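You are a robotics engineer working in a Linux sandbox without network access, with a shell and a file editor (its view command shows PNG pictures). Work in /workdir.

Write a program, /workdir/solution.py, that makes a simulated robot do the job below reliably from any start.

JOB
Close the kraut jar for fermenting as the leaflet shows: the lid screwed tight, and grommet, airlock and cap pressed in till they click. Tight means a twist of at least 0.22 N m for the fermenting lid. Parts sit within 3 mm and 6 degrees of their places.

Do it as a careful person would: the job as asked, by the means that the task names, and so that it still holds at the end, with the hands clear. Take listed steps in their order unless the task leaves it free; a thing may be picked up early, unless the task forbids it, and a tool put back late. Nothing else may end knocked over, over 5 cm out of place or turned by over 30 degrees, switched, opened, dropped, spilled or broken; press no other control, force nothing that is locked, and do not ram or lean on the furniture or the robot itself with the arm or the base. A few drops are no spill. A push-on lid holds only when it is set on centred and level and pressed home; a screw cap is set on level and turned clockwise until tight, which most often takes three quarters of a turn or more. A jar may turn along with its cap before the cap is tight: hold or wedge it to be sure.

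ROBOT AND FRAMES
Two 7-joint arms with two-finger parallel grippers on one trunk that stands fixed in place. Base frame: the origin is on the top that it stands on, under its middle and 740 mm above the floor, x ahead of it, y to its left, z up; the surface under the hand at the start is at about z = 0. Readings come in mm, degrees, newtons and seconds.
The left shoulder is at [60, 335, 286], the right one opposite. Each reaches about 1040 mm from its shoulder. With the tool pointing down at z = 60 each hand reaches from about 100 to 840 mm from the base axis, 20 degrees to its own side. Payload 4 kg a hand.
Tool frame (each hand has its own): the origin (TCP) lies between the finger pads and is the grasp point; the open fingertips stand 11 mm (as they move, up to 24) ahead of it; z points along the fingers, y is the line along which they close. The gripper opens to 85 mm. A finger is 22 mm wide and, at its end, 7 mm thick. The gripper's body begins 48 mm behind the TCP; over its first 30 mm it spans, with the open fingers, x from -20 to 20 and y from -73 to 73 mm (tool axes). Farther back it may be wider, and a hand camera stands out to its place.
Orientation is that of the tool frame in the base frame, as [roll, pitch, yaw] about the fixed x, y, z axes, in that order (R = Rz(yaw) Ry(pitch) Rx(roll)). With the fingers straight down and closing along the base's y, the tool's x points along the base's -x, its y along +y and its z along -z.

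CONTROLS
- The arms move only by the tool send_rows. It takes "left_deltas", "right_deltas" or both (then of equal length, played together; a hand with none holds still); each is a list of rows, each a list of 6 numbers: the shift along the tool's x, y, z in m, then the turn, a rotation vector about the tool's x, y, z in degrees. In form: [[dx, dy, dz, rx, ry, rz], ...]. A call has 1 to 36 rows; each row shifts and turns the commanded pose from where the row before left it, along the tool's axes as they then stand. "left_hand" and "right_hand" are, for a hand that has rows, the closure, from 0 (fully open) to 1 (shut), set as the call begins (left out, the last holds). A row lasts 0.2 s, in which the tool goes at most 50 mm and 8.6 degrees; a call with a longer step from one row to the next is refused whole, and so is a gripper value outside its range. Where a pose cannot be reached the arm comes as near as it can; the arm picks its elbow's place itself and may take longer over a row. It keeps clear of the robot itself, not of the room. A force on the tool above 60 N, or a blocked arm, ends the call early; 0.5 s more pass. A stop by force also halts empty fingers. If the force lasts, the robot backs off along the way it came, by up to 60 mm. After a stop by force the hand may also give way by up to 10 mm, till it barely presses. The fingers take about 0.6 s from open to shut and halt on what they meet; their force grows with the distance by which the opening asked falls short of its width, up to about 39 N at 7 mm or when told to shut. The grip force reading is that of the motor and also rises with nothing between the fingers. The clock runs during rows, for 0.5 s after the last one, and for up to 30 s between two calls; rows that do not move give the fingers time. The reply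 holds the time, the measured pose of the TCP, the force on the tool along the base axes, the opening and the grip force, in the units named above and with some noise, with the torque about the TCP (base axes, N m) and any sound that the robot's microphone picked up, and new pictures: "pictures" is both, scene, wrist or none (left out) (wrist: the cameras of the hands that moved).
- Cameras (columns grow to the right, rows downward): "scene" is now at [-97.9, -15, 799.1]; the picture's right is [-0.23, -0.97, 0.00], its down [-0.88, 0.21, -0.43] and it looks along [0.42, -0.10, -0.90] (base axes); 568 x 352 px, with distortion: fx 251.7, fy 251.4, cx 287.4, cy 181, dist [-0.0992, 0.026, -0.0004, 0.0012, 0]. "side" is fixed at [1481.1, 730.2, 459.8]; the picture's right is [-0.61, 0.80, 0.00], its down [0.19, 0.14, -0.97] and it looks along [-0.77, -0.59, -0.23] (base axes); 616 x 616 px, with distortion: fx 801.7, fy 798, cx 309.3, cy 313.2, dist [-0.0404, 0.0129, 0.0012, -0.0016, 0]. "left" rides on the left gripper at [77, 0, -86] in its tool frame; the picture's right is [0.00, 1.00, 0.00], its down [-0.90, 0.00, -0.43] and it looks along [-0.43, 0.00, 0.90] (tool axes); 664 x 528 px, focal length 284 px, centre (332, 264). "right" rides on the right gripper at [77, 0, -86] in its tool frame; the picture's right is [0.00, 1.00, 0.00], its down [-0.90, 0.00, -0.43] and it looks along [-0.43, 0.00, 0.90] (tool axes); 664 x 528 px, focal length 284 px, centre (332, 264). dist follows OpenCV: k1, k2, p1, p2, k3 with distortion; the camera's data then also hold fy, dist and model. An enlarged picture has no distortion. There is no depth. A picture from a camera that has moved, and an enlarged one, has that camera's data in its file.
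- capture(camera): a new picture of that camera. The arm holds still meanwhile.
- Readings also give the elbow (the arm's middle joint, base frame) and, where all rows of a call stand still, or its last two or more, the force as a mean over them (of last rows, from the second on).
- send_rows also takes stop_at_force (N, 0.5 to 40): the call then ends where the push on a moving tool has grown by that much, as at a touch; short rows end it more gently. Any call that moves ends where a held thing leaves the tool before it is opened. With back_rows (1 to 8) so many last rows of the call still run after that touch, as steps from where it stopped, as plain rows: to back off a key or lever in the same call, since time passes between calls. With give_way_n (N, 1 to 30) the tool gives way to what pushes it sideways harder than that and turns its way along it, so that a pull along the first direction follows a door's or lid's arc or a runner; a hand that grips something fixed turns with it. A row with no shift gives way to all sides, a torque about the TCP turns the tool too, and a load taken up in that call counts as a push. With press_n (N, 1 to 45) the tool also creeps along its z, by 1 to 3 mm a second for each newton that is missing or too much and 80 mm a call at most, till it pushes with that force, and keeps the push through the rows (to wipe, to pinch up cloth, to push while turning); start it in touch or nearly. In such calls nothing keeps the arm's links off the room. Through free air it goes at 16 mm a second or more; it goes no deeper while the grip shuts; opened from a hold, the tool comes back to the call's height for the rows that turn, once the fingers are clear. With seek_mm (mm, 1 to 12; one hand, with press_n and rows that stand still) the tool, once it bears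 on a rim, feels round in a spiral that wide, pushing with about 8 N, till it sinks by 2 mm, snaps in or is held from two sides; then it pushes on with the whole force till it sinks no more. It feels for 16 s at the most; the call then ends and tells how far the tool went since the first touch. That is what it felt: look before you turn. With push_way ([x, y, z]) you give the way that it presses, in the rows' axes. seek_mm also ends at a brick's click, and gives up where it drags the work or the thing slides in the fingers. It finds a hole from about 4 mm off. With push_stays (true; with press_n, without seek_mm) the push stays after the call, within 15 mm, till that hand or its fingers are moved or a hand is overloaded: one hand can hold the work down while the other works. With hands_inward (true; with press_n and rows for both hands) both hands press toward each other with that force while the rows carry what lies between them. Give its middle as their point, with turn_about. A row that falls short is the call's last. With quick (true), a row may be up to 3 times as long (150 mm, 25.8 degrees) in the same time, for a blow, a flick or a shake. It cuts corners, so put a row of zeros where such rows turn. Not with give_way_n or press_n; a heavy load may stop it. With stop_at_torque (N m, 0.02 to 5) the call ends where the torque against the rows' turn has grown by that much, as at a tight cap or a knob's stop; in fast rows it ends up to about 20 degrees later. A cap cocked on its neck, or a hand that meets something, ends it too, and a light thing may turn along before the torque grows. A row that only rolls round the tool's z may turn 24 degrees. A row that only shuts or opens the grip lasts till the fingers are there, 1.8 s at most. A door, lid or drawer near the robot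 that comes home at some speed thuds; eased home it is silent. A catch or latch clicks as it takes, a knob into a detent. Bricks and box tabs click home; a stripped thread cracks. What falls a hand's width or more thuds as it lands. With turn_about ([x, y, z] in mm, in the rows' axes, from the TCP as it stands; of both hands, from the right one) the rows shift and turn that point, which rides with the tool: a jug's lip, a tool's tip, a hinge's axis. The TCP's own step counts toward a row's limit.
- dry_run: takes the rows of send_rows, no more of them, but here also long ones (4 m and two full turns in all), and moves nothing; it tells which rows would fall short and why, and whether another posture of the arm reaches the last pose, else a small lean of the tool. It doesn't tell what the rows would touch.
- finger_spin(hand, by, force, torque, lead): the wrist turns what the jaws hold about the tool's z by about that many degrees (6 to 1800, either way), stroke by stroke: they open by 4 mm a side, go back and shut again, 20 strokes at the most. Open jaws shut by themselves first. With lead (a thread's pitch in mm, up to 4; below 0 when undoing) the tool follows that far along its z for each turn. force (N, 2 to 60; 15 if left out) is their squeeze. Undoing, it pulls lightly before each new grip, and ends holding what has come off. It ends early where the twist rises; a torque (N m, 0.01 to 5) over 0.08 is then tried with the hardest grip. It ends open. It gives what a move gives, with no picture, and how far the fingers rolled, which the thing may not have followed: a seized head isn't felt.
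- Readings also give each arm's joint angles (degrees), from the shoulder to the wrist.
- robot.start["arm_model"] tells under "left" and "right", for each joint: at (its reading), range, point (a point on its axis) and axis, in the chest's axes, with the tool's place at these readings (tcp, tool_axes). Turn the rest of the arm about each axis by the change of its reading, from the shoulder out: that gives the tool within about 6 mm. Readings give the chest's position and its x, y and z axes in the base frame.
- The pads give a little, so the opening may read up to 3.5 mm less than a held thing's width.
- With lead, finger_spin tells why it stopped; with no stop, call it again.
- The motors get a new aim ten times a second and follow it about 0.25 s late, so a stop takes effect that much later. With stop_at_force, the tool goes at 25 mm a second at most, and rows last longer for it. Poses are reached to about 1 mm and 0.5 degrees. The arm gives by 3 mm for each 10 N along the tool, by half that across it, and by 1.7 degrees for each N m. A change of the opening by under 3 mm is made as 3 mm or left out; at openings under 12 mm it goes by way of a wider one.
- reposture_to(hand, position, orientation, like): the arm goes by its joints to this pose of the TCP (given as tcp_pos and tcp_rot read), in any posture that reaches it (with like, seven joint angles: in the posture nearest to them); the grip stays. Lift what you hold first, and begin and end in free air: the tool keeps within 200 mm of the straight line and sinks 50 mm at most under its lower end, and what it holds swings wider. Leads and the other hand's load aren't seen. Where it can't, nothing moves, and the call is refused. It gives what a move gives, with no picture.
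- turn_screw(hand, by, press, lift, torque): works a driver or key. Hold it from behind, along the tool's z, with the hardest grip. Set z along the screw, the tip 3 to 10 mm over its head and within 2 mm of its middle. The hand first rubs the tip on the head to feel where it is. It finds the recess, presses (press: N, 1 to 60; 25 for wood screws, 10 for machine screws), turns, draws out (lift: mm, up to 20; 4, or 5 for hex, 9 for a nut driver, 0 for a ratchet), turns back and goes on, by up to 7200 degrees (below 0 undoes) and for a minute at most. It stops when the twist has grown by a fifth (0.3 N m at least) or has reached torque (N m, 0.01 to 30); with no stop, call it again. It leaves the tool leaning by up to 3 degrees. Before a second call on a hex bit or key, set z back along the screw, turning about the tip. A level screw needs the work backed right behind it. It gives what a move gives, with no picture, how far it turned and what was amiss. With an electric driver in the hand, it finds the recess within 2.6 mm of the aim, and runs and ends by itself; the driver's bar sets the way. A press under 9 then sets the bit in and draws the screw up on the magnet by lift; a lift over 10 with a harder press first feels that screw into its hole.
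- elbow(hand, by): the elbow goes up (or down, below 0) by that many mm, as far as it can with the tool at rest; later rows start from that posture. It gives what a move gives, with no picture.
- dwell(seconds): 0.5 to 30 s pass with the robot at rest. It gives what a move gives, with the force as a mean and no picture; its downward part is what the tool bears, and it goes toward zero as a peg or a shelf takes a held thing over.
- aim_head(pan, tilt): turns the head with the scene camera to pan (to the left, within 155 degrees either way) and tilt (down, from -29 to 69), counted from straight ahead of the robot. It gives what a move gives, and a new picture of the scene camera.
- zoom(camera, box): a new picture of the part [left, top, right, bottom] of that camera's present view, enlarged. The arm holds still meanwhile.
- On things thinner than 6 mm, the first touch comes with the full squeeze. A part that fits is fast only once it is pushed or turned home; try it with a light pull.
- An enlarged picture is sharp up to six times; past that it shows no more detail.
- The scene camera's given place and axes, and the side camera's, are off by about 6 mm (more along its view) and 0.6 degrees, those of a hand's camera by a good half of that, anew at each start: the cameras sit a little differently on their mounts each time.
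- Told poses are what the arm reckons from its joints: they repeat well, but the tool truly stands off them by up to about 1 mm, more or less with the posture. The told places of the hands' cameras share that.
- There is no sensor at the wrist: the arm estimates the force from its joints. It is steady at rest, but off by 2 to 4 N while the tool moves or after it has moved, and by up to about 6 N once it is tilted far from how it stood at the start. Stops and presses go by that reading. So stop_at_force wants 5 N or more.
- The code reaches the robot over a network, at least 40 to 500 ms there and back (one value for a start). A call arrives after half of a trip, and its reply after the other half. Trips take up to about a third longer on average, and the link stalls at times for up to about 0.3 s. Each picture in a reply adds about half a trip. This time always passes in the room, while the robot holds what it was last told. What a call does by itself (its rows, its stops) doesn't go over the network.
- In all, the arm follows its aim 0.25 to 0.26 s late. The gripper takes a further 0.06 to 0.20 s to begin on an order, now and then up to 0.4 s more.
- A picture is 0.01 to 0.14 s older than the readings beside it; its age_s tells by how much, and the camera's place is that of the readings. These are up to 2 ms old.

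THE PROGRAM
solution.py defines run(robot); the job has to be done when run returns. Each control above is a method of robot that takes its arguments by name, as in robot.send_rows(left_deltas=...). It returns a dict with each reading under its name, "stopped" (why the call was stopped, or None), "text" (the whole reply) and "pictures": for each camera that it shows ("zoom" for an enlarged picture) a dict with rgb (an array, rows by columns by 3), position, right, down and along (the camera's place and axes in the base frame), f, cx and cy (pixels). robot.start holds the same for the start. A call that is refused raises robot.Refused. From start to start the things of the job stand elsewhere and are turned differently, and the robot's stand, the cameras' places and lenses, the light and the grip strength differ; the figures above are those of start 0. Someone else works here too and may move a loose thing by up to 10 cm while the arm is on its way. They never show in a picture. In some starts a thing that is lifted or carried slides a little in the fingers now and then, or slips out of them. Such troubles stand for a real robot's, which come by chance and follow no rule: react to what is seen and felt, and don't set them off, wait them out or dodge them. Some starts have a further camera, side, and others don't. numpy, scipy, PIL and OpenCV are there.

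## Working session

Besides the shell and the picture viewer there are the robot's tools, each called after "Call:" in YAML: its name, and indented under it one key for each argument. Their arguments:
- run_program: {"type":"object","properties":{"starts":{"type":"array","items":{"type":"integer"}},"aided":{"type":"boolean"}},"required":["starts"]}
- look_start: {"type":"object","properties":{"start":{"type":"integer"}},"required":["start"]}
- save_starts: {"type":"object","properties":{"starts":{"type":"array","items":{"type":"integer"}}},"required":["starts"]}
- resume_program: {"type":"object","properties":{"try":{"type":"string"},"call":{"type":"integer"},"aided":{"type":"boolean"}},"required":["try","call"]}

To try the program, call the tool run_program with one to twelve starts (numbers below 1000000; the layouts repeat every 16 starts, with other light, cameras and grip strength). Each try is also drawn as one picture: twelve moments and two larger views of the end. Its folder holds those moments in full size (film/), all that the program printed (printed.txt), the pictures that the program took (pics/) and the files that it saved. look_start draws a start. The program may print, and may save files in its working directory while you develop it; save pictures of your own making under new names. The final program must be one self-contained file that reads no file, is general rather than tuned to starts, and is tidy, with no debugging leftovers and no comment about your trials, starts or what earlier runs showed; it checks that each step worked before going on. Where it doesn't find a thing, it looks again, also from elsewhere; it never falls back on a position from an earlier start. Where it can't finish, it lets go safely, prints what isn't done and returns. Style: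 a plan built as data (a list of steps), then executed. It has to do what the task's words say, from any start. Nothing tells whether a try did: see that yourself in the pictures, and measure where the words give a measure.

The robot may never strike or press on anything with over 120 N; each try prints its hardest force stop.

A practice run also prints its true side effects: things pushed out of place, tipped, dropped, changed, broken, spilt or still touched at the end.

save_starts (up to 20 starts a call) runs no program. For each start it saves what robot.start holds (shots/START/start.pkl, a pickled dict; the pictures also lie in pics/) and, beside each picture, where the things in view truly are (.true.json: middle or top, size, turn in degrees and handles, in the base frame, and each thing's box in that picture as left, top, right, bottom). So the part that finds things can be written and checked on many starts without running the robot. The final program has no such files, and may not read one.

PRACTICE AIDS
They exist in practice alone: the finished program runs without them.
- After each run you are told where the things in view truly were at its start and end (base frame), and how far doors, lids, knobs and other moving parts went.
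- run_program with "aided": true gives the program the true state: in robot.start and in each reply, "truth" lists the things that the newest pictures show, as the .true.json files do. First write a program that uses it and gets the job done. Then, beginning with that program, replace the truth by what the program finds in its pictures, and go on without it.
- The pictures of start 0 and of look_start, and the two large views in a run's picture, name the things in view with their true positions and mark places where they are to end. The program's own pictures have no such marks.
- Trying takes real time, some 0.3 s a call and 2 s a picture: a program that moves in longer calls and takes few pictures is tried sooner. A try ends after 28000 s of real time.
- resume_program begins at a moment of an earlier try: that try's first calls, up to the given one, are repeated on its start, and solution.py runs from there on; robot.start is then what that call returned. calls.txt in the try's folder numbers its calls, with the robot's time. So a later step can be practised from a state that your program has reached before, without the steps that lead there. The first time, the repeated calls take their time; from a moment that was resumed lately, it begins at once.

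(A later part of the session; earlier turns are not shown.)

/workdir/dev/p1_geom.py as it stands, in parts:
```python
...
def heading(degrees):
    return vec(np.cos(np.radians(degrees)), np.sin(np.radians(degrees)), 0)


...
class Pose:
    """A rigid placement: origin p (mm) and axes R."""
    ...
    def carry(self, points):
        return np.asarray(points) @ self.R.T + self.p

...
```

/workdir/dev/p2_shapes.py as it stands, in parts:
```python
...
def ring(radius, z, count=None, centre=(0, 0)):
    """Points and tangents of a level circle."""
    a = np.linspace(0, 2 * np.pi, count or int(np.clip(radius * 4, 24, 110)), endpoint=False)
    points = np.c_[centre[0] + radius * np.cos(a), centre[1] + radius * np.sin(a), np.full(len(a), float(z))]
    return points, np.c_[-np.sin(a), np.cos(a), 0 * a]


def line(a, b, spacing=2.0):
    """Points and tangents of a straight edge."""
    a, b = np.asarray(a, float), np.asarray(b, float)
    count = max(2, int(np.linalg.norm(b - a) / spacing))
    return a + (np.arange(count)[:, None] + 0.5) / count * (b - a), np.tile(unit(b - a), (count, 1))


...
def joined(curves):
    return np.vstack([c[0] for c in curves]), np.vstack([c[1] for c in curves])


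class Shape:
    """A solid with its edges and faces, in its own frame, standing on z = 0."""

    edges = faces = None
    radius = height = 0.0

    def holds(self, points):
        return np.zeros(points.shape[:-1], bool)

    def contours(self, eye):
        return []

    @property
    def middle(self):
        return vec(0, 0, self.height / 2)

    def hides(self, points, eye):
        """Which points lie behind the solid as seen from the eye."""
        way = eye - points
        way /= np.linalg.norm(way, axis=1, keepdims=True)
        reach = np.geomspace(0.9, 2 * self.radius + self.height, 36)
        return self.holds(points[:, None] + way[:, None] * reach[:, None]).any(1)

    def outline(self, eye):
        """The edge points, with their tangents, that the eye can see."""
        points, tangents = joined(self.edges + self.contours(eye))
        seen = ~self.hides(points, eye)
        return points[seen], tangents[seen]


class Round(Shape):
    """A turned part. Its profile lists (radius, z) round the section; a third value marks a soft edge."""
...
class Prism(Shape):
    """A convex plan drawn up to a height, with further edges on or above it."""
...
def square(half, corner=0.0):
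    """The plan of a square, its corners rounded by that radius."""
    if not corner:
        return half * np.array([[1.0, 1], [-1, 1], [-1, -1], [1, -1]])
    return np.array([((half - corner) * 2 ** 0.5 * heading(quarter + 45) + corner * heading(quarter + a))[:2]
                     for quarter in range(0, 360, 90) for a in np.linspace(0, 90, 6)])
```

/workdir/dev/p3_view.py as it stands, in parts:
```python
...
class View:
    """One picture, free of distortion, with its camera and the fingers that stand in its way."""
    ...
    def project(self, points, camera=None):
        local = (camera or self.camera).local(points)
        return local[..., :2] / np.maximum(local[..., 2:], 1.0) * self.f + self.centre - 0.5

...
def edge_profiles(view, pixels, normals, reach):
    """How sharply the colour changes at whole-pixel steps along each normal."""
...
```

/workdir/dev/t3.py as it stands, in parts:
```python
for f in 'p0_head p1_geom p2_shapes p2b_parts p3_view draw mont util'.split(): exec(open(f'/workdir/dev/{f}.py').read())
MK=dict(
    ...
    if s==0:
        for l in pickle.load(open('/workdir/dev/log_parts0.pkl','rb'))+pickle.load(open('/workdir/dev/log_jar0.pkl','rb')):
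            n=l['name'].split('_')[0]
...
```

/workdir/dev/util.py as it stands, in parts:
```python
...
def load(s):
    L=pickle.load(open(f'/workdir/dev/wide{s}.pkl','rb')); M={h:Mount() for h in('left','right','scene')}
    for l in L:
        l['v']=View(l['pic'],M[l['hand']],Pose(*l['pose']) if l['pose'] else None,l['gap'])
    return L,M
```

View /tmp/a.png

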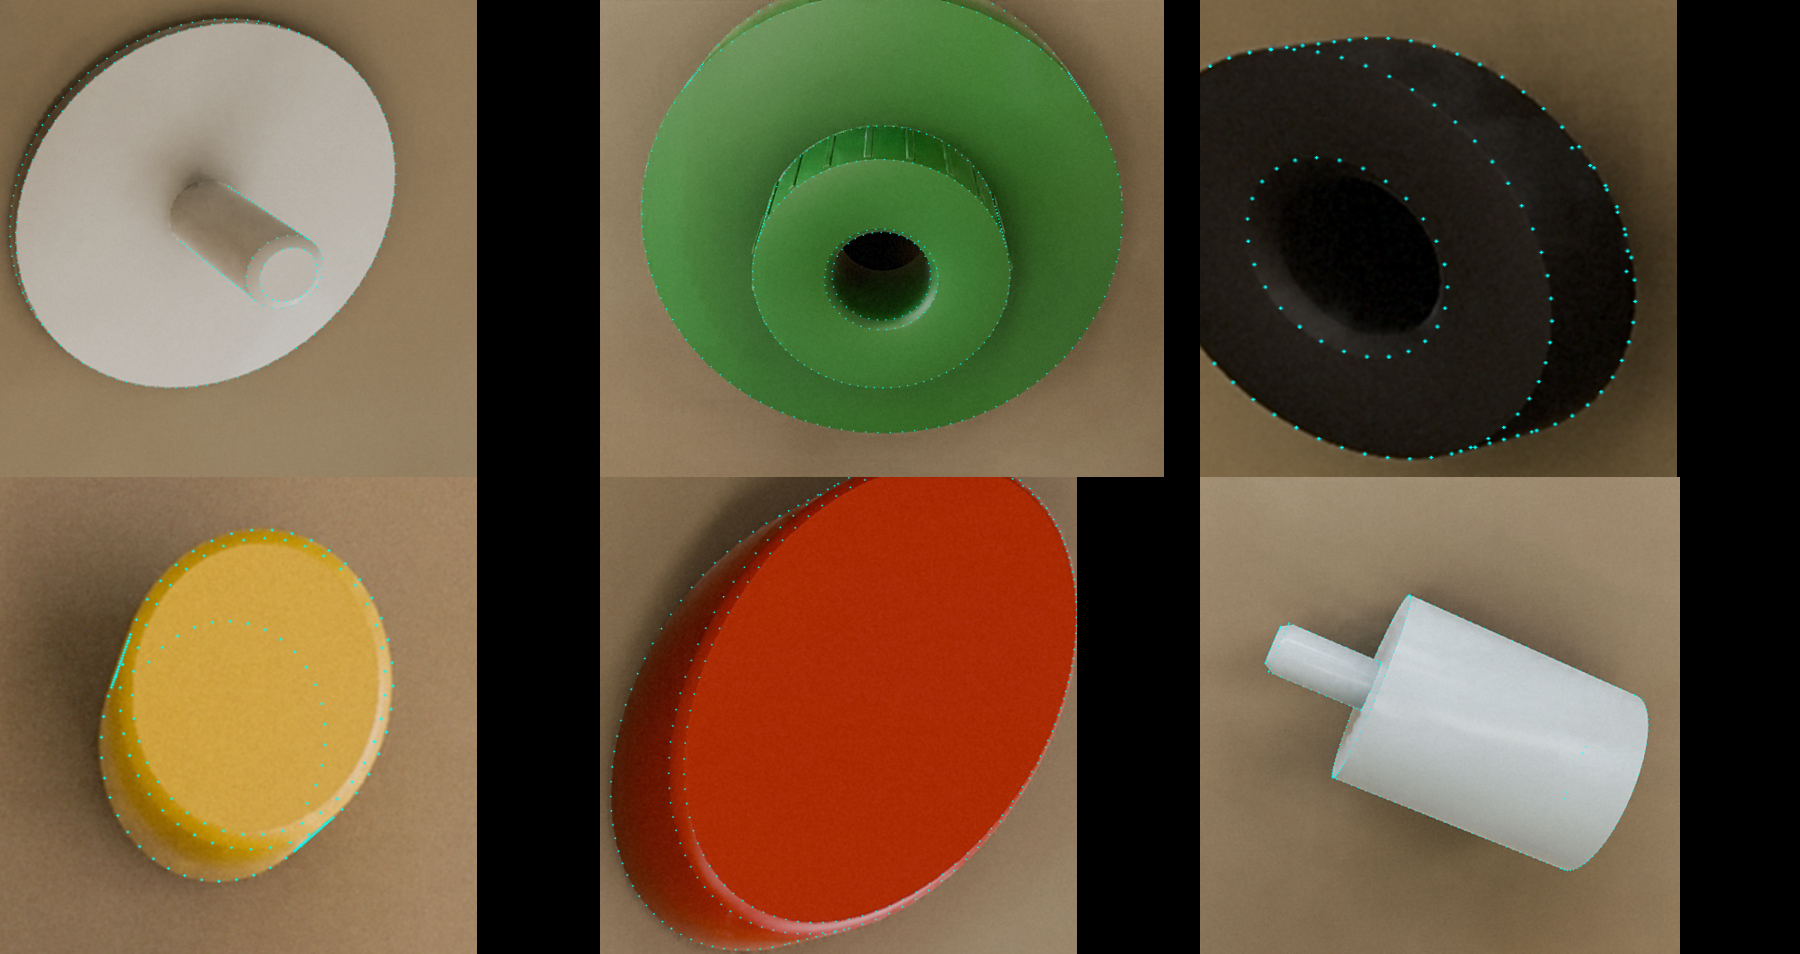

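```bash
cd /workdir; python3 - <<'E'
s=open('dev/p3_view.py').read()
s2=open('dev/p2_shapes.py').read()
s2=s2.replace("reach = np.geomspace(0.9, 2 * self.radius + self.height, 36)","reach = np.arange(0.9, np.hypot(2 * self.radius, self.height), self.wall)")
s2=s2.replace("    radius = height = 0.0\n","    radius = height = 0.0\n    wall = 1.4\n")
open('dev/p2_shapes.py','w').write(s2)
E
cat > dev/p2b_parts.py <<'E'
SHAPES=dict(
 plate=Round((0,0),(33,0),(33,4),(6,4,'s'),(6,38.5),(4.5,40),(0,40)),
 weight=Round((7,0),(21,0),(21,26),(7,26)),
 seal=Round((32.5,0),(35.5,0),(35.5,9.5,'s'),(41,9.5),(41,11.5),(32.5,11.5)),
 lid=Round((42,0),(47,0),(47,20),(23,20),(23,38),(10.2,38),(8.9,36.5),(8.9,17),(42,17)),
 grommet=Round((5,0),(7,0),(8,1),(8,10,'s'),(14,10),(14,20),(6.9,20),(5.3,18.5,'s')),
 cup=Round((0,0),(3.8,0),(5,1.2),(5,20),(19,20),(19,70),(16,70),(16,22,'s'),(0,22)),
 bell=Round((8.5,0),(10.8,0),(10.8,30.7),(9.7,32),(0,32),(0,29),(8.5,29)),
 cap=Round((19.5,0),(23,0),(23,11.7),(21.8,13),(0,13),(0,10),(19.5,10)),
 block=Prism(square(35),24,[ring(5.75,24)]),
 jar=Prism(square(44,20),85,[ring(37.7,135),ring(41,135),ring(37.7,110)],foot=False))
E
cat > dev/t5.py <<'E'
for f in 'p0_head p1_geom p2_shapes p2b_parts p3_view draw mont util'.split(): exec(open(f'/workdir/dev/{f}.py').read())
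CAL={(0,'left'):[1.96,-0.15,3.28,-0.19,0.02,-0.06],(0,'right'):[2.12,2.7,2.92,0.28,-0.09,-0.06],(1,'left'):[1.32,0.14,7.11,0.17,-0.25,-0.32],(1,'right'):[-0.81,1.75,-3.96,-0.02,-0.28,0.04]}
L,M=load(0)
for h in('left','right'): M[h].error=np.array(CAL[0,h])
V=[View(l['pic'],M['left'],Pose(*l['pose']),l['gap']) for l in pickle.load(open('/workdir/dev/log_jar0.pkl','rb')) if l['name'].startswith('jar')]
def emap(VP,rs,zs,mk,sh=None):
    out=np.zeros((len(zs),len(rs)))
    for v,P in VP:
        for i,z in enumerate(zs):
            pts=[mk(r,z) for r in rs]; p=np.vstack([a[0] for a in pts]); t=np.vstack([a[1] for a in pts])
            px=v.project(P.carry(p)); al=v.project(P.carry(p+.1*t))-px; al/=np.linalg.norm(al,axis=1,keepdims=True)
            e=edge_profiles(v,px,al[:,::-1]*[1,-1],0)[:,0]; out[i]+=(e/(e+.012)).reshape(len(rs),-1).mean(1)
    return out/len(VP)
def peaks(m,rs,zs,k=10):
    d=cv2.dilate(m,np.ones((7,7))); ii=np.argwhere(m==d); ii=sorted(ii,key=lambda a:-m[tuple(a)])[:k]
    print([(round(float(rs[j]),2),round(float(zs[i]),1),round(float(m[i,j]),2)) for i,j in ii])
best=[]
for dx in np.arange(0,1.6,.25):
  for dy in np.arange(-.5,1.1,.25):
    P=Pose([388+dx,-60+dy,0]); m=emap([(v,P) for v in V],np.arange(36,42,.2),[134.5,135,135.5],lambda r,z:ring(r,z,60)); best.append((m.max(),dx,dy))
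print(max(best)); _,dx,dy=max(best); P=Pose([388+dx,-60+dy,0])
rs=np.arange(32,50,.15); zs=np.arange(95,142,.4); m=emap([(v,P) for v in V],rs,zs,lambda r,z:ring(r,z,90)); peaks(m,rs,zs)
im=cv2.resize(cv2.applyColorMap(cv2.normalize(m[::-1],None,0,255,cv2.NORM_MINMAX).astype(np.uint8),cv2.COLORMAP_JET),None,fx=5,fy=5); cv2.imwrite('/tmp/a.png',im)
rs=np.arange(41,49,.15); zs=np.arange(76,94,.4)
def sq(r,z): return joined([line(r*heading(a)-20*heading(a+90)+UP*z,r*heading(a)+20*heading(a+90)+UP*z) for a in(0,90,180,270)])
m=emap([(v,P) for v in V],rs,zs,sq); peaks(m,rs,zs,4)
rs=np.arange(10,28,.5)
for z,hw in((84,44),(85,44),(86,44)):
    def co(r,z_): 
        c=[(ring(r,z,48,((hw-r)*2**.5*heading(a+45))[:2]),a) for a in(0,90,180,270)]; return joined([(p[a*48//360+2:a*48//360+11],t[a*48//360+2:a*48//360+11]) for (p,t),a in c])
    m=emap([(v,P) for v in V],rs,[z],co); print(z,rs[m.argmax()],m.max())
E
time python3 dev/t5.py
```

```text
(np.float64(0.6038716062903404), np.float64(0.75), np.float64(0.0))
[(37.1, 105.8, 0.61), (40.85, 135.4, 0.6), (46.7, 103.8, 0.56), (37.1, 135.8, 0.52), (37.85, 139.8, 0.52), (41.0, 111.8, 0.46), (35.45, 123.8, 0.44), (36.35, 131.4, 0.43), (39.05, 116.2, 0.42), (33.8, 113.4, 0.42)]
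[(44.15, 84.8, 0.69), (48.65, 93.6, 0.5), (42.35, 93.6, 0.5), (41.3, 90.0, 0.46)]
84 20.0 0.613534465432167
85 20.5 0.6278930157423019
86 21.0 0.6038105264306068
real	0m14.091s
user	0m14.114s
sys	0m0.168s
```

```bash
cd /workdir; ls -la . dev runs | head -100
```

```text
.:
total 40
drwxr-xr-x  7 agent agent 4096 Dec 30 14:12 .
drwxr-xr-x 22 root  root  4096 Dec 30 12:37 ..
drwxr-xr-x  2 agent agent 4096 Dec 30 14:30 dev
drwxr-xr-x  2 agent agent 4096 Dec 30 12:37 pics
drwxr-xr-x 12 agent agent 4096 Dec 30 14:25 runs
drwxr-xr-x 18 agent agent 4096 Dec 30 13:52 shots
-rw-r--r--  1 agent agent 5978 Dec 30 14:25 solution.py
drwxr-xr-x  3 agent agent 4096 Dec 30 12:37 start0

dev:
total 317820
drwxr-xr-x 2 agent agent     4096 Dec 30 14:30 .
drwxr-xr-x 7 agent agent     4096 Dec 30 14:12 ..
-rw-r--r-- 1 agent agent     4520 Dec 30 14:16 base.py
-rw-r--r-- 1 agent agent     3512 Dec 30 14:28 cal01.pkl
-rw-r--r-- 1 agent agent      361 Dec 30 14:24 draw.py
-rw-r--r-- 1 agent agent     1500 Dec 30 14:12 e1.py
-rw-r--r-- 1 agent agent     1805 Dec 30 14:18 e2.py
-rw-r--r-- 1 agent agent     1458 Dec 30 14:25 e3.py
-rw-r--r-- 1 agent agent 13681170 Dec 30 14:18 log_jar0.pkl
-rw-r--r-- 1 agent agent 26377524 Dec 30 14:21 log_parts0.pkl
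-rw-r--r-- 1 agent agent      574 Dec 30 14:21 mont.py
-rw-r--r-- 1 agent agent       76 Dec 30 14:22 p0_head.py
-rw-r--r-- 1 agent agent     2340 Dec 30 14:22 p1_geom.py
-rw-r--r-- 1 agent agent     4955 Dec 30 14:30 p2_shapes.py
-rw-r--r-- 1 agent agent      744 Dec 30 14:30 p2b_parts.py
-rw-r--r-- 1 agent agent    10171 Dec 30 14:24 p3_view.py
-rw-r--r-- 1 agent agent     1483 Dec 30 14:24 t1.py
-rw-r--r-- 1 agent agent      392 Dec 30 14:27 t2.py
-rw-r--r-- 1 agent agent     3817 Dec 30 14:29 t3.py
-rw-r--r-- 1 agent agent     1775 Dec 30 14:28 t4.py
-rw-r--r-- 1 agent agent     2361 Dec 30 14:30 t5.py
-rw-r--r-- 1 agent agent      921 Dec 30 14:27 util.py
-rw-r--r-- 1 agent agent 84025949 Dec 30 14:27 wide0.pkl
-rw-r--r-- 1 agent agent 96654184 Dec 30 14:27 wide1.pkl
-rw-r--r-- 1 agent agent 26146797 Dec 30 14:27 wide18.pkl
-rw-r--r-- 1 agent agent 26146797 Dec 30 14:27 wide20.pkl
-rw-r--r-- 1 agent agent 26146797 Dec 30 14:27 wide35.pkl
-rw-r--r-- 1 agent agent 26146797 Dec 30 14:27 wide9.pkl

runs:
total 48
drwxr-xr-x 12 agent agent 4096 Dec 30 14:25 .
drwxr-xr-x  7 agent agent 4096 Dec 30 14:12 ..
drwxr-xr-x  4 agent agent 4096 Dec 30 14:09 002_start0
drwxr-xr-x  4 agent agent 4096 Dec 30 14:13 003_start0
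drwxr-xr-x  4 agent agent 4096 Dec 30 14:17 004_start0
drwxr-xr-x  4 agent agent 4096 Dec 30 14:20 005_start0
drwxr-xr-x  4 agent agent 4096 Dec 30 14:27 006_start0
drwxr-xr-x  4 agent agent 4096 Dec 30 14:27 006_start1
drwxr-xr-x  4 agent agent 4096 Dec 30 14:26 006_start18
drwxr-xr-x  4 agent agent 4096 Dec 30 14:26 006_start20
drwxr-xr-x  4 agent agent 4096 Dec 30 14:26 006_start35
drwxr-xr-x  4 agent agent 4096 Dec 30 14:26 006_start9
```

```bash
cd /workdir/dev; cat p0_head.py p1_geom.py p2_shapes.py p2b_parts.py p3_view.py
```

```text
import cv2
import numpy as np
from scipy.spatial.transform import Rotation

# ----------------------------------------------------------------------------- geometry

UP = np.array([0.0, 0.0, 1.0])


def vec(*values):
    return np.array(values, float)


def unit(v):
    return v / max(np.linalg.norm(v), 1e-12)


def heading(degrees):
    return vec(np.cos(np.radians(degrees)), np.sin(np.radians(degrees)), 0)


def bearing(v):
    return float(np.degrees(np.arctan2(v[1], v[0])))


def wrap(degrees):
    return (degrees + 180) % 360 - 180


def angle_between(a, b):
    return float(np.degrees(np.arccos(np.clip(unit(a) @ unit(b), -1, 1))))


def turn(rotation_vector):
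    """Rotation matrix of a rotation vector in degrees."""
    return cv2.Rodrigues(np.radians(np.asarray(rotation_vector, float)))[0]


def turn_onto(a, b):
    """The smallest rotation that takes the direction a to the direction b."""
    axis = np.cross(a, b)
    if np.linalg.norm(axis) < 1e-9:
        axis = np.cross(a, vec(0.6, 0.8, 0.01))
    return turn(unit(axis) * angle_between(a, b))


class Pose:
    """A rigid placement: origin p (mm) and axes R."""

    def __init__(self, p=(0, 0, 0), R=np.eye(3)):
        self.p, self.R = np.array(p, float), np.array(R, float)

    def __matmul__(self, other):
        return Pose(self.p + self.R @ other.p, self.R @ other.R)

    @property
    def z(self):
        return self.R[:, 2]

    def inverse(self):
        return Pose(-self.R.T @ self.p, self.R.T)

    def carry(self, points):
        return np.asarray(points) @ self.R.T + self.p

    def local(self, points):
        return (np.asarray(points) - self.p) @ self.R

    def shifted(self, by):
        return Pose(self.p + by, self.R)

    def nudged(self, step, about=(0, 0, 0)):
        """Shifted by step[:3] and turned by step[3:] (degrees) about one of its own points."""
        R = turn(step[3:]) @ self.R
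        return Pose(self.carry(about) + step[:3] - R @ np.asarray(about, float), R)

    def step_to(self, other):
        return np.r_[other.p - self.p, Rotation.from_matrix(other.R @ self.R.T).as_rotvec(degrees=True)]


def hand_axes(yaw, lean=0.0, lean_yaw=None):
    """Tool axes with the camera toward yaw, and the wrist leaning over toward lean_yaw."""
    x = heading(yaw)
    way = heading(yaw if lean_yaw is None else lean_yaw)
    return turn(np.cross(UP, way) * lean) @ np.c_[x, np.cross(-UP, x), -UP]
# ----------------------------------------------------------------------------- shapes

def ring(radius, z, count=None, centre=(0, 0)):
    """Points and tangents of a level circle."""
    a = np.linspace(0, 2 * np.pi, count or int(np.clip(radius * 4, 24, 110)), endpoint=False)
    points = np.c_[centre[0] + radius * np.cos(a), centre[1] + radius * np.sin(a), np.full(len(a), float(z))]
    return points, np.c_[-np.sin(a), np.cos(a), 0 * a]


def line(a, b, spacing=2.0):
    """Points and tangents of a straight edge."""
    a, b = np.asarray(a, float), np.asarray(b, float)
    count = max(2, int(np.linalg.norm(b - a) / spacing))
    return a + (np.arange(count)[:, None] + 0.5) / count * (b - a), np.tile(unit(b - a), (count, 1))


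def loop(corners, spacing=2.0):
    return [line(a, b, spacing) for a, b in zip(corners, np.roll(corners, -1, 0))]


def joined(curves):
    return np.vstack([c[0] for c in curves]), np.vstack([c[1] for c in curves])


class Shape:
    """A solid with its edges and faces, in its own frame, standing on z = 0."""

    edges = faces = None
    radius = height = 0.0
    wall = 1.4

    def holds(self, points):
        return np.zeros(points.shape[:-1], bool)

    def contours(self, eye):
        return []

    @property
    def middle(self):
        return vec(0, 0, self.height / 2)

    def hides(self, points, eye):
        """Which points lie behind the solid as seen from the eye."""
        way = eye - points
        way /= np.linalg.norm(way, axis=1, keepdims=True)
        reach = np.arange(0.9, np.hypot(2 * self.radius, self.height), self.wall)
        return self.holds(points[:, None] + way[:, None] * reach[:, None]).any(1)

    def outline(self, eye):
        """The edge points, with their tangents, that the eye can see."""
        points, tangents = joined(self.edges + self.contours(eye))
        seen = ~self.hides(points, eye)
        return points[seen], tangents[seen]


class Round(Shape):
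    """A turned part. Its profile lists (radius, z) round the section; a third value marks a soft edge."""

    GRID = 5

    def __init__(self, *profile):
        self.profile = np.array([p[:2] for p in profile], float)
        self.radius, self.height = self.profile.max(0)
        self.edges = [ring(p[0], p[1]) for p in profile if p[0] > 0 and len(p) == 2]
        section = np.zeros((int(self.height * self.GRID) + 9, int(self.radius * self.GRID) + 9), np.uint8)
        corners = self.profile * self.GRID + [0, 4]
        cv2.fillPoly(section, [np.round(corners).astype(np.int32)], 1)
        self.section = cv2.erode(section, np.ones((3, 3), np.uint8)) > 0
        rings = np.array([ring(r, z, 28)[0] for r, z in self.profile])
        onward = np.roll(rings, -1, 0)
        self.faces = np.stack([rings, np.roll(rings, -1, 1), np.roll(onward, -1, 1), onward], 2).reshape(-1, 4, 3)

    def holds(self, points):
        rows = np.clip(np.round(points[..., 2] * self.GRID).astype(int) + 4, 0, self.section.shape[0] - 1)
        columns = np.round(np.hypot(points[..., 0], points[..., 1]) * self.GRID).astype(int)
        return self.section[rows, np.minimum(columns, self.section.shape[1] - 1)]

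    def contours(self, eye):
        curves = []
        for (r, z), (r_next, z_next) in zip(self.profile, np.roll(self.profile, -1, 0)):
            if r == r_next and z_next - z > 4 and 0 < r < np.hypot(*eye[:2]):
                spread = np.degrees(np.arccos(r / np.hypot(*eye[:2])))
                for side in (-spread, spread):
                    foot = r * heading(bearing(eye) + side)
                    curves.append(line(foot + UP * z, foot + UP * z_next, 1.5))
        return curves


class Prism(Shape):
    """A convex plan drawn up to a height, with further edges on or above it."""

    def __init__(self, plan, height, extra=(), foot=True):
        low, high = np.c_[plan, np.zeros(len(plan))], np.c_[plan, np.full(len(plan), float(height))]
        self.radius, self.height = np.linalg.norm(plan, axis=1).max(), height
        self.edges = loop(high) + (loop(low) if foot else []) + list(extra)
        self.faces = [high] + list(np.stack([low, np.roll(low, -1, 0), np.roll(high, -1, 0), high], 1))
        self.normals = np.cross(np.roll(low, -1, 0) - low, UP)[:, :2]
        self.normals /= np.linalg.norm(self.normals, axis=1, keepdims=True)
        self.offsets = (self.normals * plan).sum(1)

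    def holds(self, points):
        within = (points[..., :2] @ self.normals.T < self.offsets - 0.2).all(-1)
        return within & (points[..., 2] > 0) & (points[..., 2] < self.height - 0.2)


def square(half, corner=0.0):
    """The plan of a square, its corners rounded by that radius."""
    if not corner:
        return half * np.array([[1.0, 1], [-1, 1], [-1, -1], [1, -1]])
    return np.array([((half - corner) * 2 ** 0.5 * heading(quarter + 45) + corner * heading(quarter + a))[:2]
                     for quarter in range(0, 360, 90) for a in np.linspace(0, 90, 6)])
SHAPES=dict(
 plate=Round((0,0),(33,0),(33,4),(6,4,'s'),(6,38.5),(4.5,40),(0,40)),
 weight=Round((7,0),(21,0),(21,26),(7,26)),
 seal=Round((32.5,0),(35.5,0),(35.5,9.5,'s'),(41,9.5),(41,11.5),(32.5,11.5)),
 lid=Round((42,0),(47,0),(47,20),(23,20),(23,38),(10.2,38),(8.9,36.5),(8.9,17),(42,17)),
 grommet=Round((5,0),(7,0),(8,1),(8,10,'s'),(14,10),(14,20),(6.9,20),(5.3,18.5,'s')),
 cup=Round((0,0),(3.8,0),(5,1.2),(5,20),(19,20),(19,70),(16,70),(16,22,'s'),(0,22)),
 bell=Round((8.5,0),(10.8,0),(10.8,30.7),(9.7,32),(0,32),(0,29),(8.5,29)),
 cap=Round((19.5,0),(23,0),(23,11.7),(21.8,13),(0,13),(0,10),(19.5,10)),
 block=Prism(square(35),24,[ring(5.75,24)]),
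 jar=Prism(square(44,20),85,[ring(37.7,135),ring(41,135),ring(37.7,110)],foot=False))
# ----------------------------------------------------------------------------- pictures

class Mount:
    """How a camera truly sits, against the place that is told for it."""

    def __init__(self):
        self.error = np.zeros(6)

    def correct(self, told):
        return told @ Pose(self.error[:3], turn(self.error[3:]))


class View:
    """One picture, free of distortion, with its camera and the fingers that stand in its way."""

    def __init__(self, picture, mount, tool=None, gap=None):
        self.f, self.centre = picture["f"], vec(picture["cx"], picture["cy"])
        self.rgb = np.ascontiguousarray(picture["rgb"])
        if picture.get("dist") is not None:
            lens = np.array([[self.f, 0, self.centre[0]], [0, picture.get("fy", self.f), self.centre[1]], [0, 0, 1]])
            plain = lens.copy()
            plain[1, 1] = self.f
            self.rgb = cv2.undistort(self.rgb, lens, np.array(picture["dist"], float), None, plain)
        u, _, vt = np.linalg.svd(np.c_[picture["right"], picture["down"], picture["along"]])
        self.told = Pose(picture["position"], u @ vt)
        self.mount, self.tool, self.gap = mount, tool, gap
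        self.size = np.array(self.rgb.shape[1::-1])
        self.smooth = cv2.GaussianBlur(np.sqrt(self.rgb.astype(np.float32) / 255), (0, 0), 0.8)

    @property
    def camera(self):
        return self.mount.correct(self.told)

    def project(self, points, camera=None):
        local = (camera or self.camera).local(points)
        return local[..., :2] / np.maximum(local[..., 2:], 1.0) * self.f + self.centre - 0.5

    def on_level(self, pixels, z):
        """Where the rays through these pixels meet the height z."""
        camera, pixels = self.camera, np.asarray(pixels, float)
        rays = np.concatenate([(pixels + 0.5 - self.centre) / self.f, np.ones(pixels.shape[:-1] + (1,))], -1)
        rays = rays @ camera.R.T
        return camera.p + rays * (z - camera.p[2]) / np.minimum(rays[..., 2:], -1e-3)

    def scale(self, point):
        """Pixels per mm at a point."""
        return self.f / max(self.camera.local(point)[2], 1.0)

    def shows(self, points, border=2):
        pixels = self.project(points)
        inside = ((pixels > border) & (pixels < self.size - 1 - border)).all(-1)
        if self.tool is None:
            return inside
        return inside & ~behind_fingers(self.tool.local(points), self.tool.local(self.camera.p), self.gap)

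    def sample(self, pixels, image=None):
        pixels = np.asarray(pixels, np.float32)
        flat = pixels.reshape(-1, pixels.shape[-2], 2)
        image = self.smooth if image is None else image
        values = cv2.remap(image, flat[..., 0], flat[..., 1], cv2.INTER_LINEAR, borderMode=cv2.BORDER_REPLICATE)
        return values.reshape(pixels.shape[:-1] + image.shape[2:])

    def cover(self, shape, pose):
        """The mask of the pixels that a thing covers."""
        mask = np.zeros(self.rgb.shape[:2], np.uint8)
        camera = pose.inverse() @ self.camera
        faces = shape.faces
        for face in self.project(faces, camera) if isinstance(faces, np.ndarray) else [self.project(f, camera) for f in faces]:
            cv2.fillConvexPoly(mask, np.round(np.clip(face, -4000, 4000) * 8).astype(np.int32), 1, shift=3)
        return mask > 0


def tip_reach(gap):
    """How far the fingertips stand ahead of the TCP at an opening."""
    return np.sqrt(57.5 ** 2 - (gap / 2 - 5) ** 2) - 32.6


def finger_boxes(gap):
    """Pad, backing, knuckle and links of both fingers as (low, high) corners in the tool frame."""
    y, tip = gap / 2, tip_reach(gap)
    one = np.array([[(-11, y, tip - 38), (11, y + 7, tip)],
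                    [(-7.5, y + 7, tip - 43), (7.5, y + 14, tip - 6)],
                    [(-14, y - 1, tip - 56), (14, y + 31, tip - 38)],
                    [(-20, 0.35 * y, -95), (20, 61 + 0.28 * y, tip - 56)]])
    other = one.copy()
    other[:, :, 1] = -one[:, ::-1, 1]
    return np.concatenate([one, other, [[(-20, -38, -100), (20, 38, -48)]]])


def behind_fingers(points, eye, gap):
    """Which points (tool frame) the gripper hides from its own camera."""
    boxes = finger_boxes(gap) + vec(-0.8, 0.8)[:, None]
    way = (points - eye)[..., None, None, :] + 1e-9
    crossings = (boxes - eye) / way
    enter, leave = crossings.min(-2).max(-1), crossings.max(-2).min(-1)
    return ((enter < leave) & (enter < 1) & (leave > 0)).any(-1)


# ----------------------------------------------------------------------------- fitting shapes to edges

EDGE_FLOOR = 0.006


def visible_edges(view, shape, pose, screens=()):
    """A thing's edge points in view: in its own frame, in the picture, and their normals there."""
    eye = view.camera.p
    points, tangents = shape.outline(pose.local(eye))
    placed = pose.carry(points)
    seen = view.shows(placed)
    for other, other_pose in screens:
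        seen &= ~other.hides(other_pose.local(placed), other_pose.local(eye))
    pixels = view.project(placed[seen])
    along = view.project(pose.carry(points + 0.1 * tangents)[seen]) - pixels
    along /= np.linalg.norm(along, axis=1, keepdims=True) + 1e-12
    return points[seen], pixels, along[:, ::-1] * [1, -1]


def edge_profiles(view, pixels, normals, reach):
    """How sharply the colour changes at whole-pixel steps along each normal."""
    steps = np.arange(-reach - 1, reach + 2)
    across = pixels[:, None] + normals[:, None] * steps[:, None]
    along = normals[:, None, ::-1] * [1, -1]
    colours = sum(view.sample(across + along * side) for side in (-1.5, 0, 1.5)) / 3
    change = (colours[:, 2:] - colours[:, :-2]) / 2
    grey = change.mean(-1, keepdims=True)
    return np.sqrt(grey[..., 0] ** 2 + 3 * ((change - grey) ** 2).sum(-1))


def nearest_edges(view, pixels, normals, reach):
    """For each point, the offset along its normal to the likeliest edge, and how clear that edge is."""
    reach = int(np.ceil(reach)) + 1
    strength = edge_profiles(view, pixels, normals, reach)
    before, middle, after = strength[:, :-2], strength[:, 1:-1], strength[:, 2:]
    steps = np.arange(1 - reach, reach)
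    clear = np.where((middle > before) & (middle >= after), middle ** 2 / (middle ** 2 + EDGE_FLOOR ** 2), 0)
    best = (clear * np.sqrt(middle) * np.exp(-(steps / reach) ** 2 * 2)).argmax(1)
    rows = np.arange(len(pixels))
    a, b, c = before[rows, best], middle[rows, best], after[rows, best]
    return steps[best] + np.clip((a - c) / (2 * np.minimum(a - 2 * b + c, -1e-9)), -0.5, 0.5), clear[rows, best]


def fit_edges(sights, place, spread, reaches, screens=()):
    """Least squares on edges. sights: (view, shape) pairs; place(x) gives the shapes' poses and may set
    mounts; spread: how far each unknown is expected from zero; reaches: search widths in mm, round by round."""
    spread = np.array(spread, float)
    x = np.zeros(len(spread))
    for reach in reaches:
        found = []
        for (view, shape), pose in zip(sights, place(x)):
            points, pixels, normals = visible_edges(view, shape, pose, screens)
            width = max(2.0, reach * view.scale(pose.carry(shape.middle)))
            offsets, clear = nearest_edges(view, pixels, normals, width) if len(points) else (np.zeros(0),) * 2
            found.append((points, normals, pixels + normals * offsets[:, None], clear, np.full(len(points), width)))

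        def misses(values):
            return np.concatenate([((view.project(pose.carry(f[0])) - f[2]) * f[1]).sum(1)
                                   for (view, _), pose, f in zip(sights, place(values), found)])

        clear, width = (np.concatenate([f[i] for f in found]) for i in (3, 4))
        miss = misses(x)
        slopes = np.array([(misses(x + 0.01 * axis) - miss) / 0.01 for axis in np.eye(len(x))]).T
        step = np.zeros(len(x))
        for softness in (1.0, 0.6, 0.4, 0.3):
            weights = clear / (1 + ((miss + slopes @ step) / (softness * width)) ** 2) ** 2 / (0.5 * width) ** 2
            step = -np.linalg.solve(slopes.T @ (slopes * weights[:, None]) + np.diag(spread ** -2),
                                    slopes.T @ (weights * miss) + x / spread ** 2)
        x = x + step
    return place(x)


def edge_support(view, shape, pose, screens=()):
    """The share of a thing's visible edges that the picture bears out."""
    points, pixels, normals = visible_edges(view, shape, pose, screens)
    if len(points) < 20:
        return 0.0
    width = max(1.2, 0.4 * view.scale(pose.carry(shape.middle)))
    offsets, clear = nearest_edges(view, pixels, normals, 2 * width)
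    return float(np.mean(clear * (np.abs(offsets) < width)))


def slide_to_edges(view, shape, pose, ways, reach, screens=()):
    """The pose, shifted along two directions by up to reach mm, whose outline meets the most edges."""
    points, pixels, normals = visible_edges(view, shape, pose, screens)
    if len(points) < 20:
        return pose
    scale = view.scale(pose.carry(shape.middle))
    ticks = np.linspace(-reach, reach, int(np.clip(reach * scale, 5, 20)) * 2 + 1)
    shifts = np.stack(np.meshgrid(ticks, ticks), -1).reshape(-1, 2) @ np.array(ways)
    shrink = max(1.0, (ticks[1] - ticks[0]) * scale)
    soft = cv2.GaussianBlur(view.smooth, (0, 0), 0.6 * shrink)
    moved = view.project(pose.carry(points) + shifts[:, None])
    change = (view.sample(moved + normals * shrink, soft) - view.sample(moved - normals * shrink, soft)) / 2
    grey = change.mean(-1, keepdims=True)
    strength = np.sqrt(grey[..., 0] ** 2 + 3 * ((change - grey) ** 2).sum(-1))
    return pose.shifted(shifts[(strength / (strength + 4 * EDGE_FLOOR)).mean(1).argmax()])


LEVEL = (vec(1, 0, 0), vec(0, 1, 0))
FINE = (2.5, 1.5, 1.0, 0.6, 0.4, 0.4)


def fit_pose(views, shape, pose, spread, reaches=FINE, screens=()):
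    """Refine a pose; spread gives the play in x, y, z (mm) and about them (degrees), 0 where it is fixed."""
    free = np.flatnonzero(spread)

    def place(x):
        step = np.zeros(6)
        step[free] = x
        return [pose.nudged(step, shape.middle)] * len(views)

    return fit_edges([(view, shape) for view in views], place, np.array(spread)[free], reaches, screens)[0]
```

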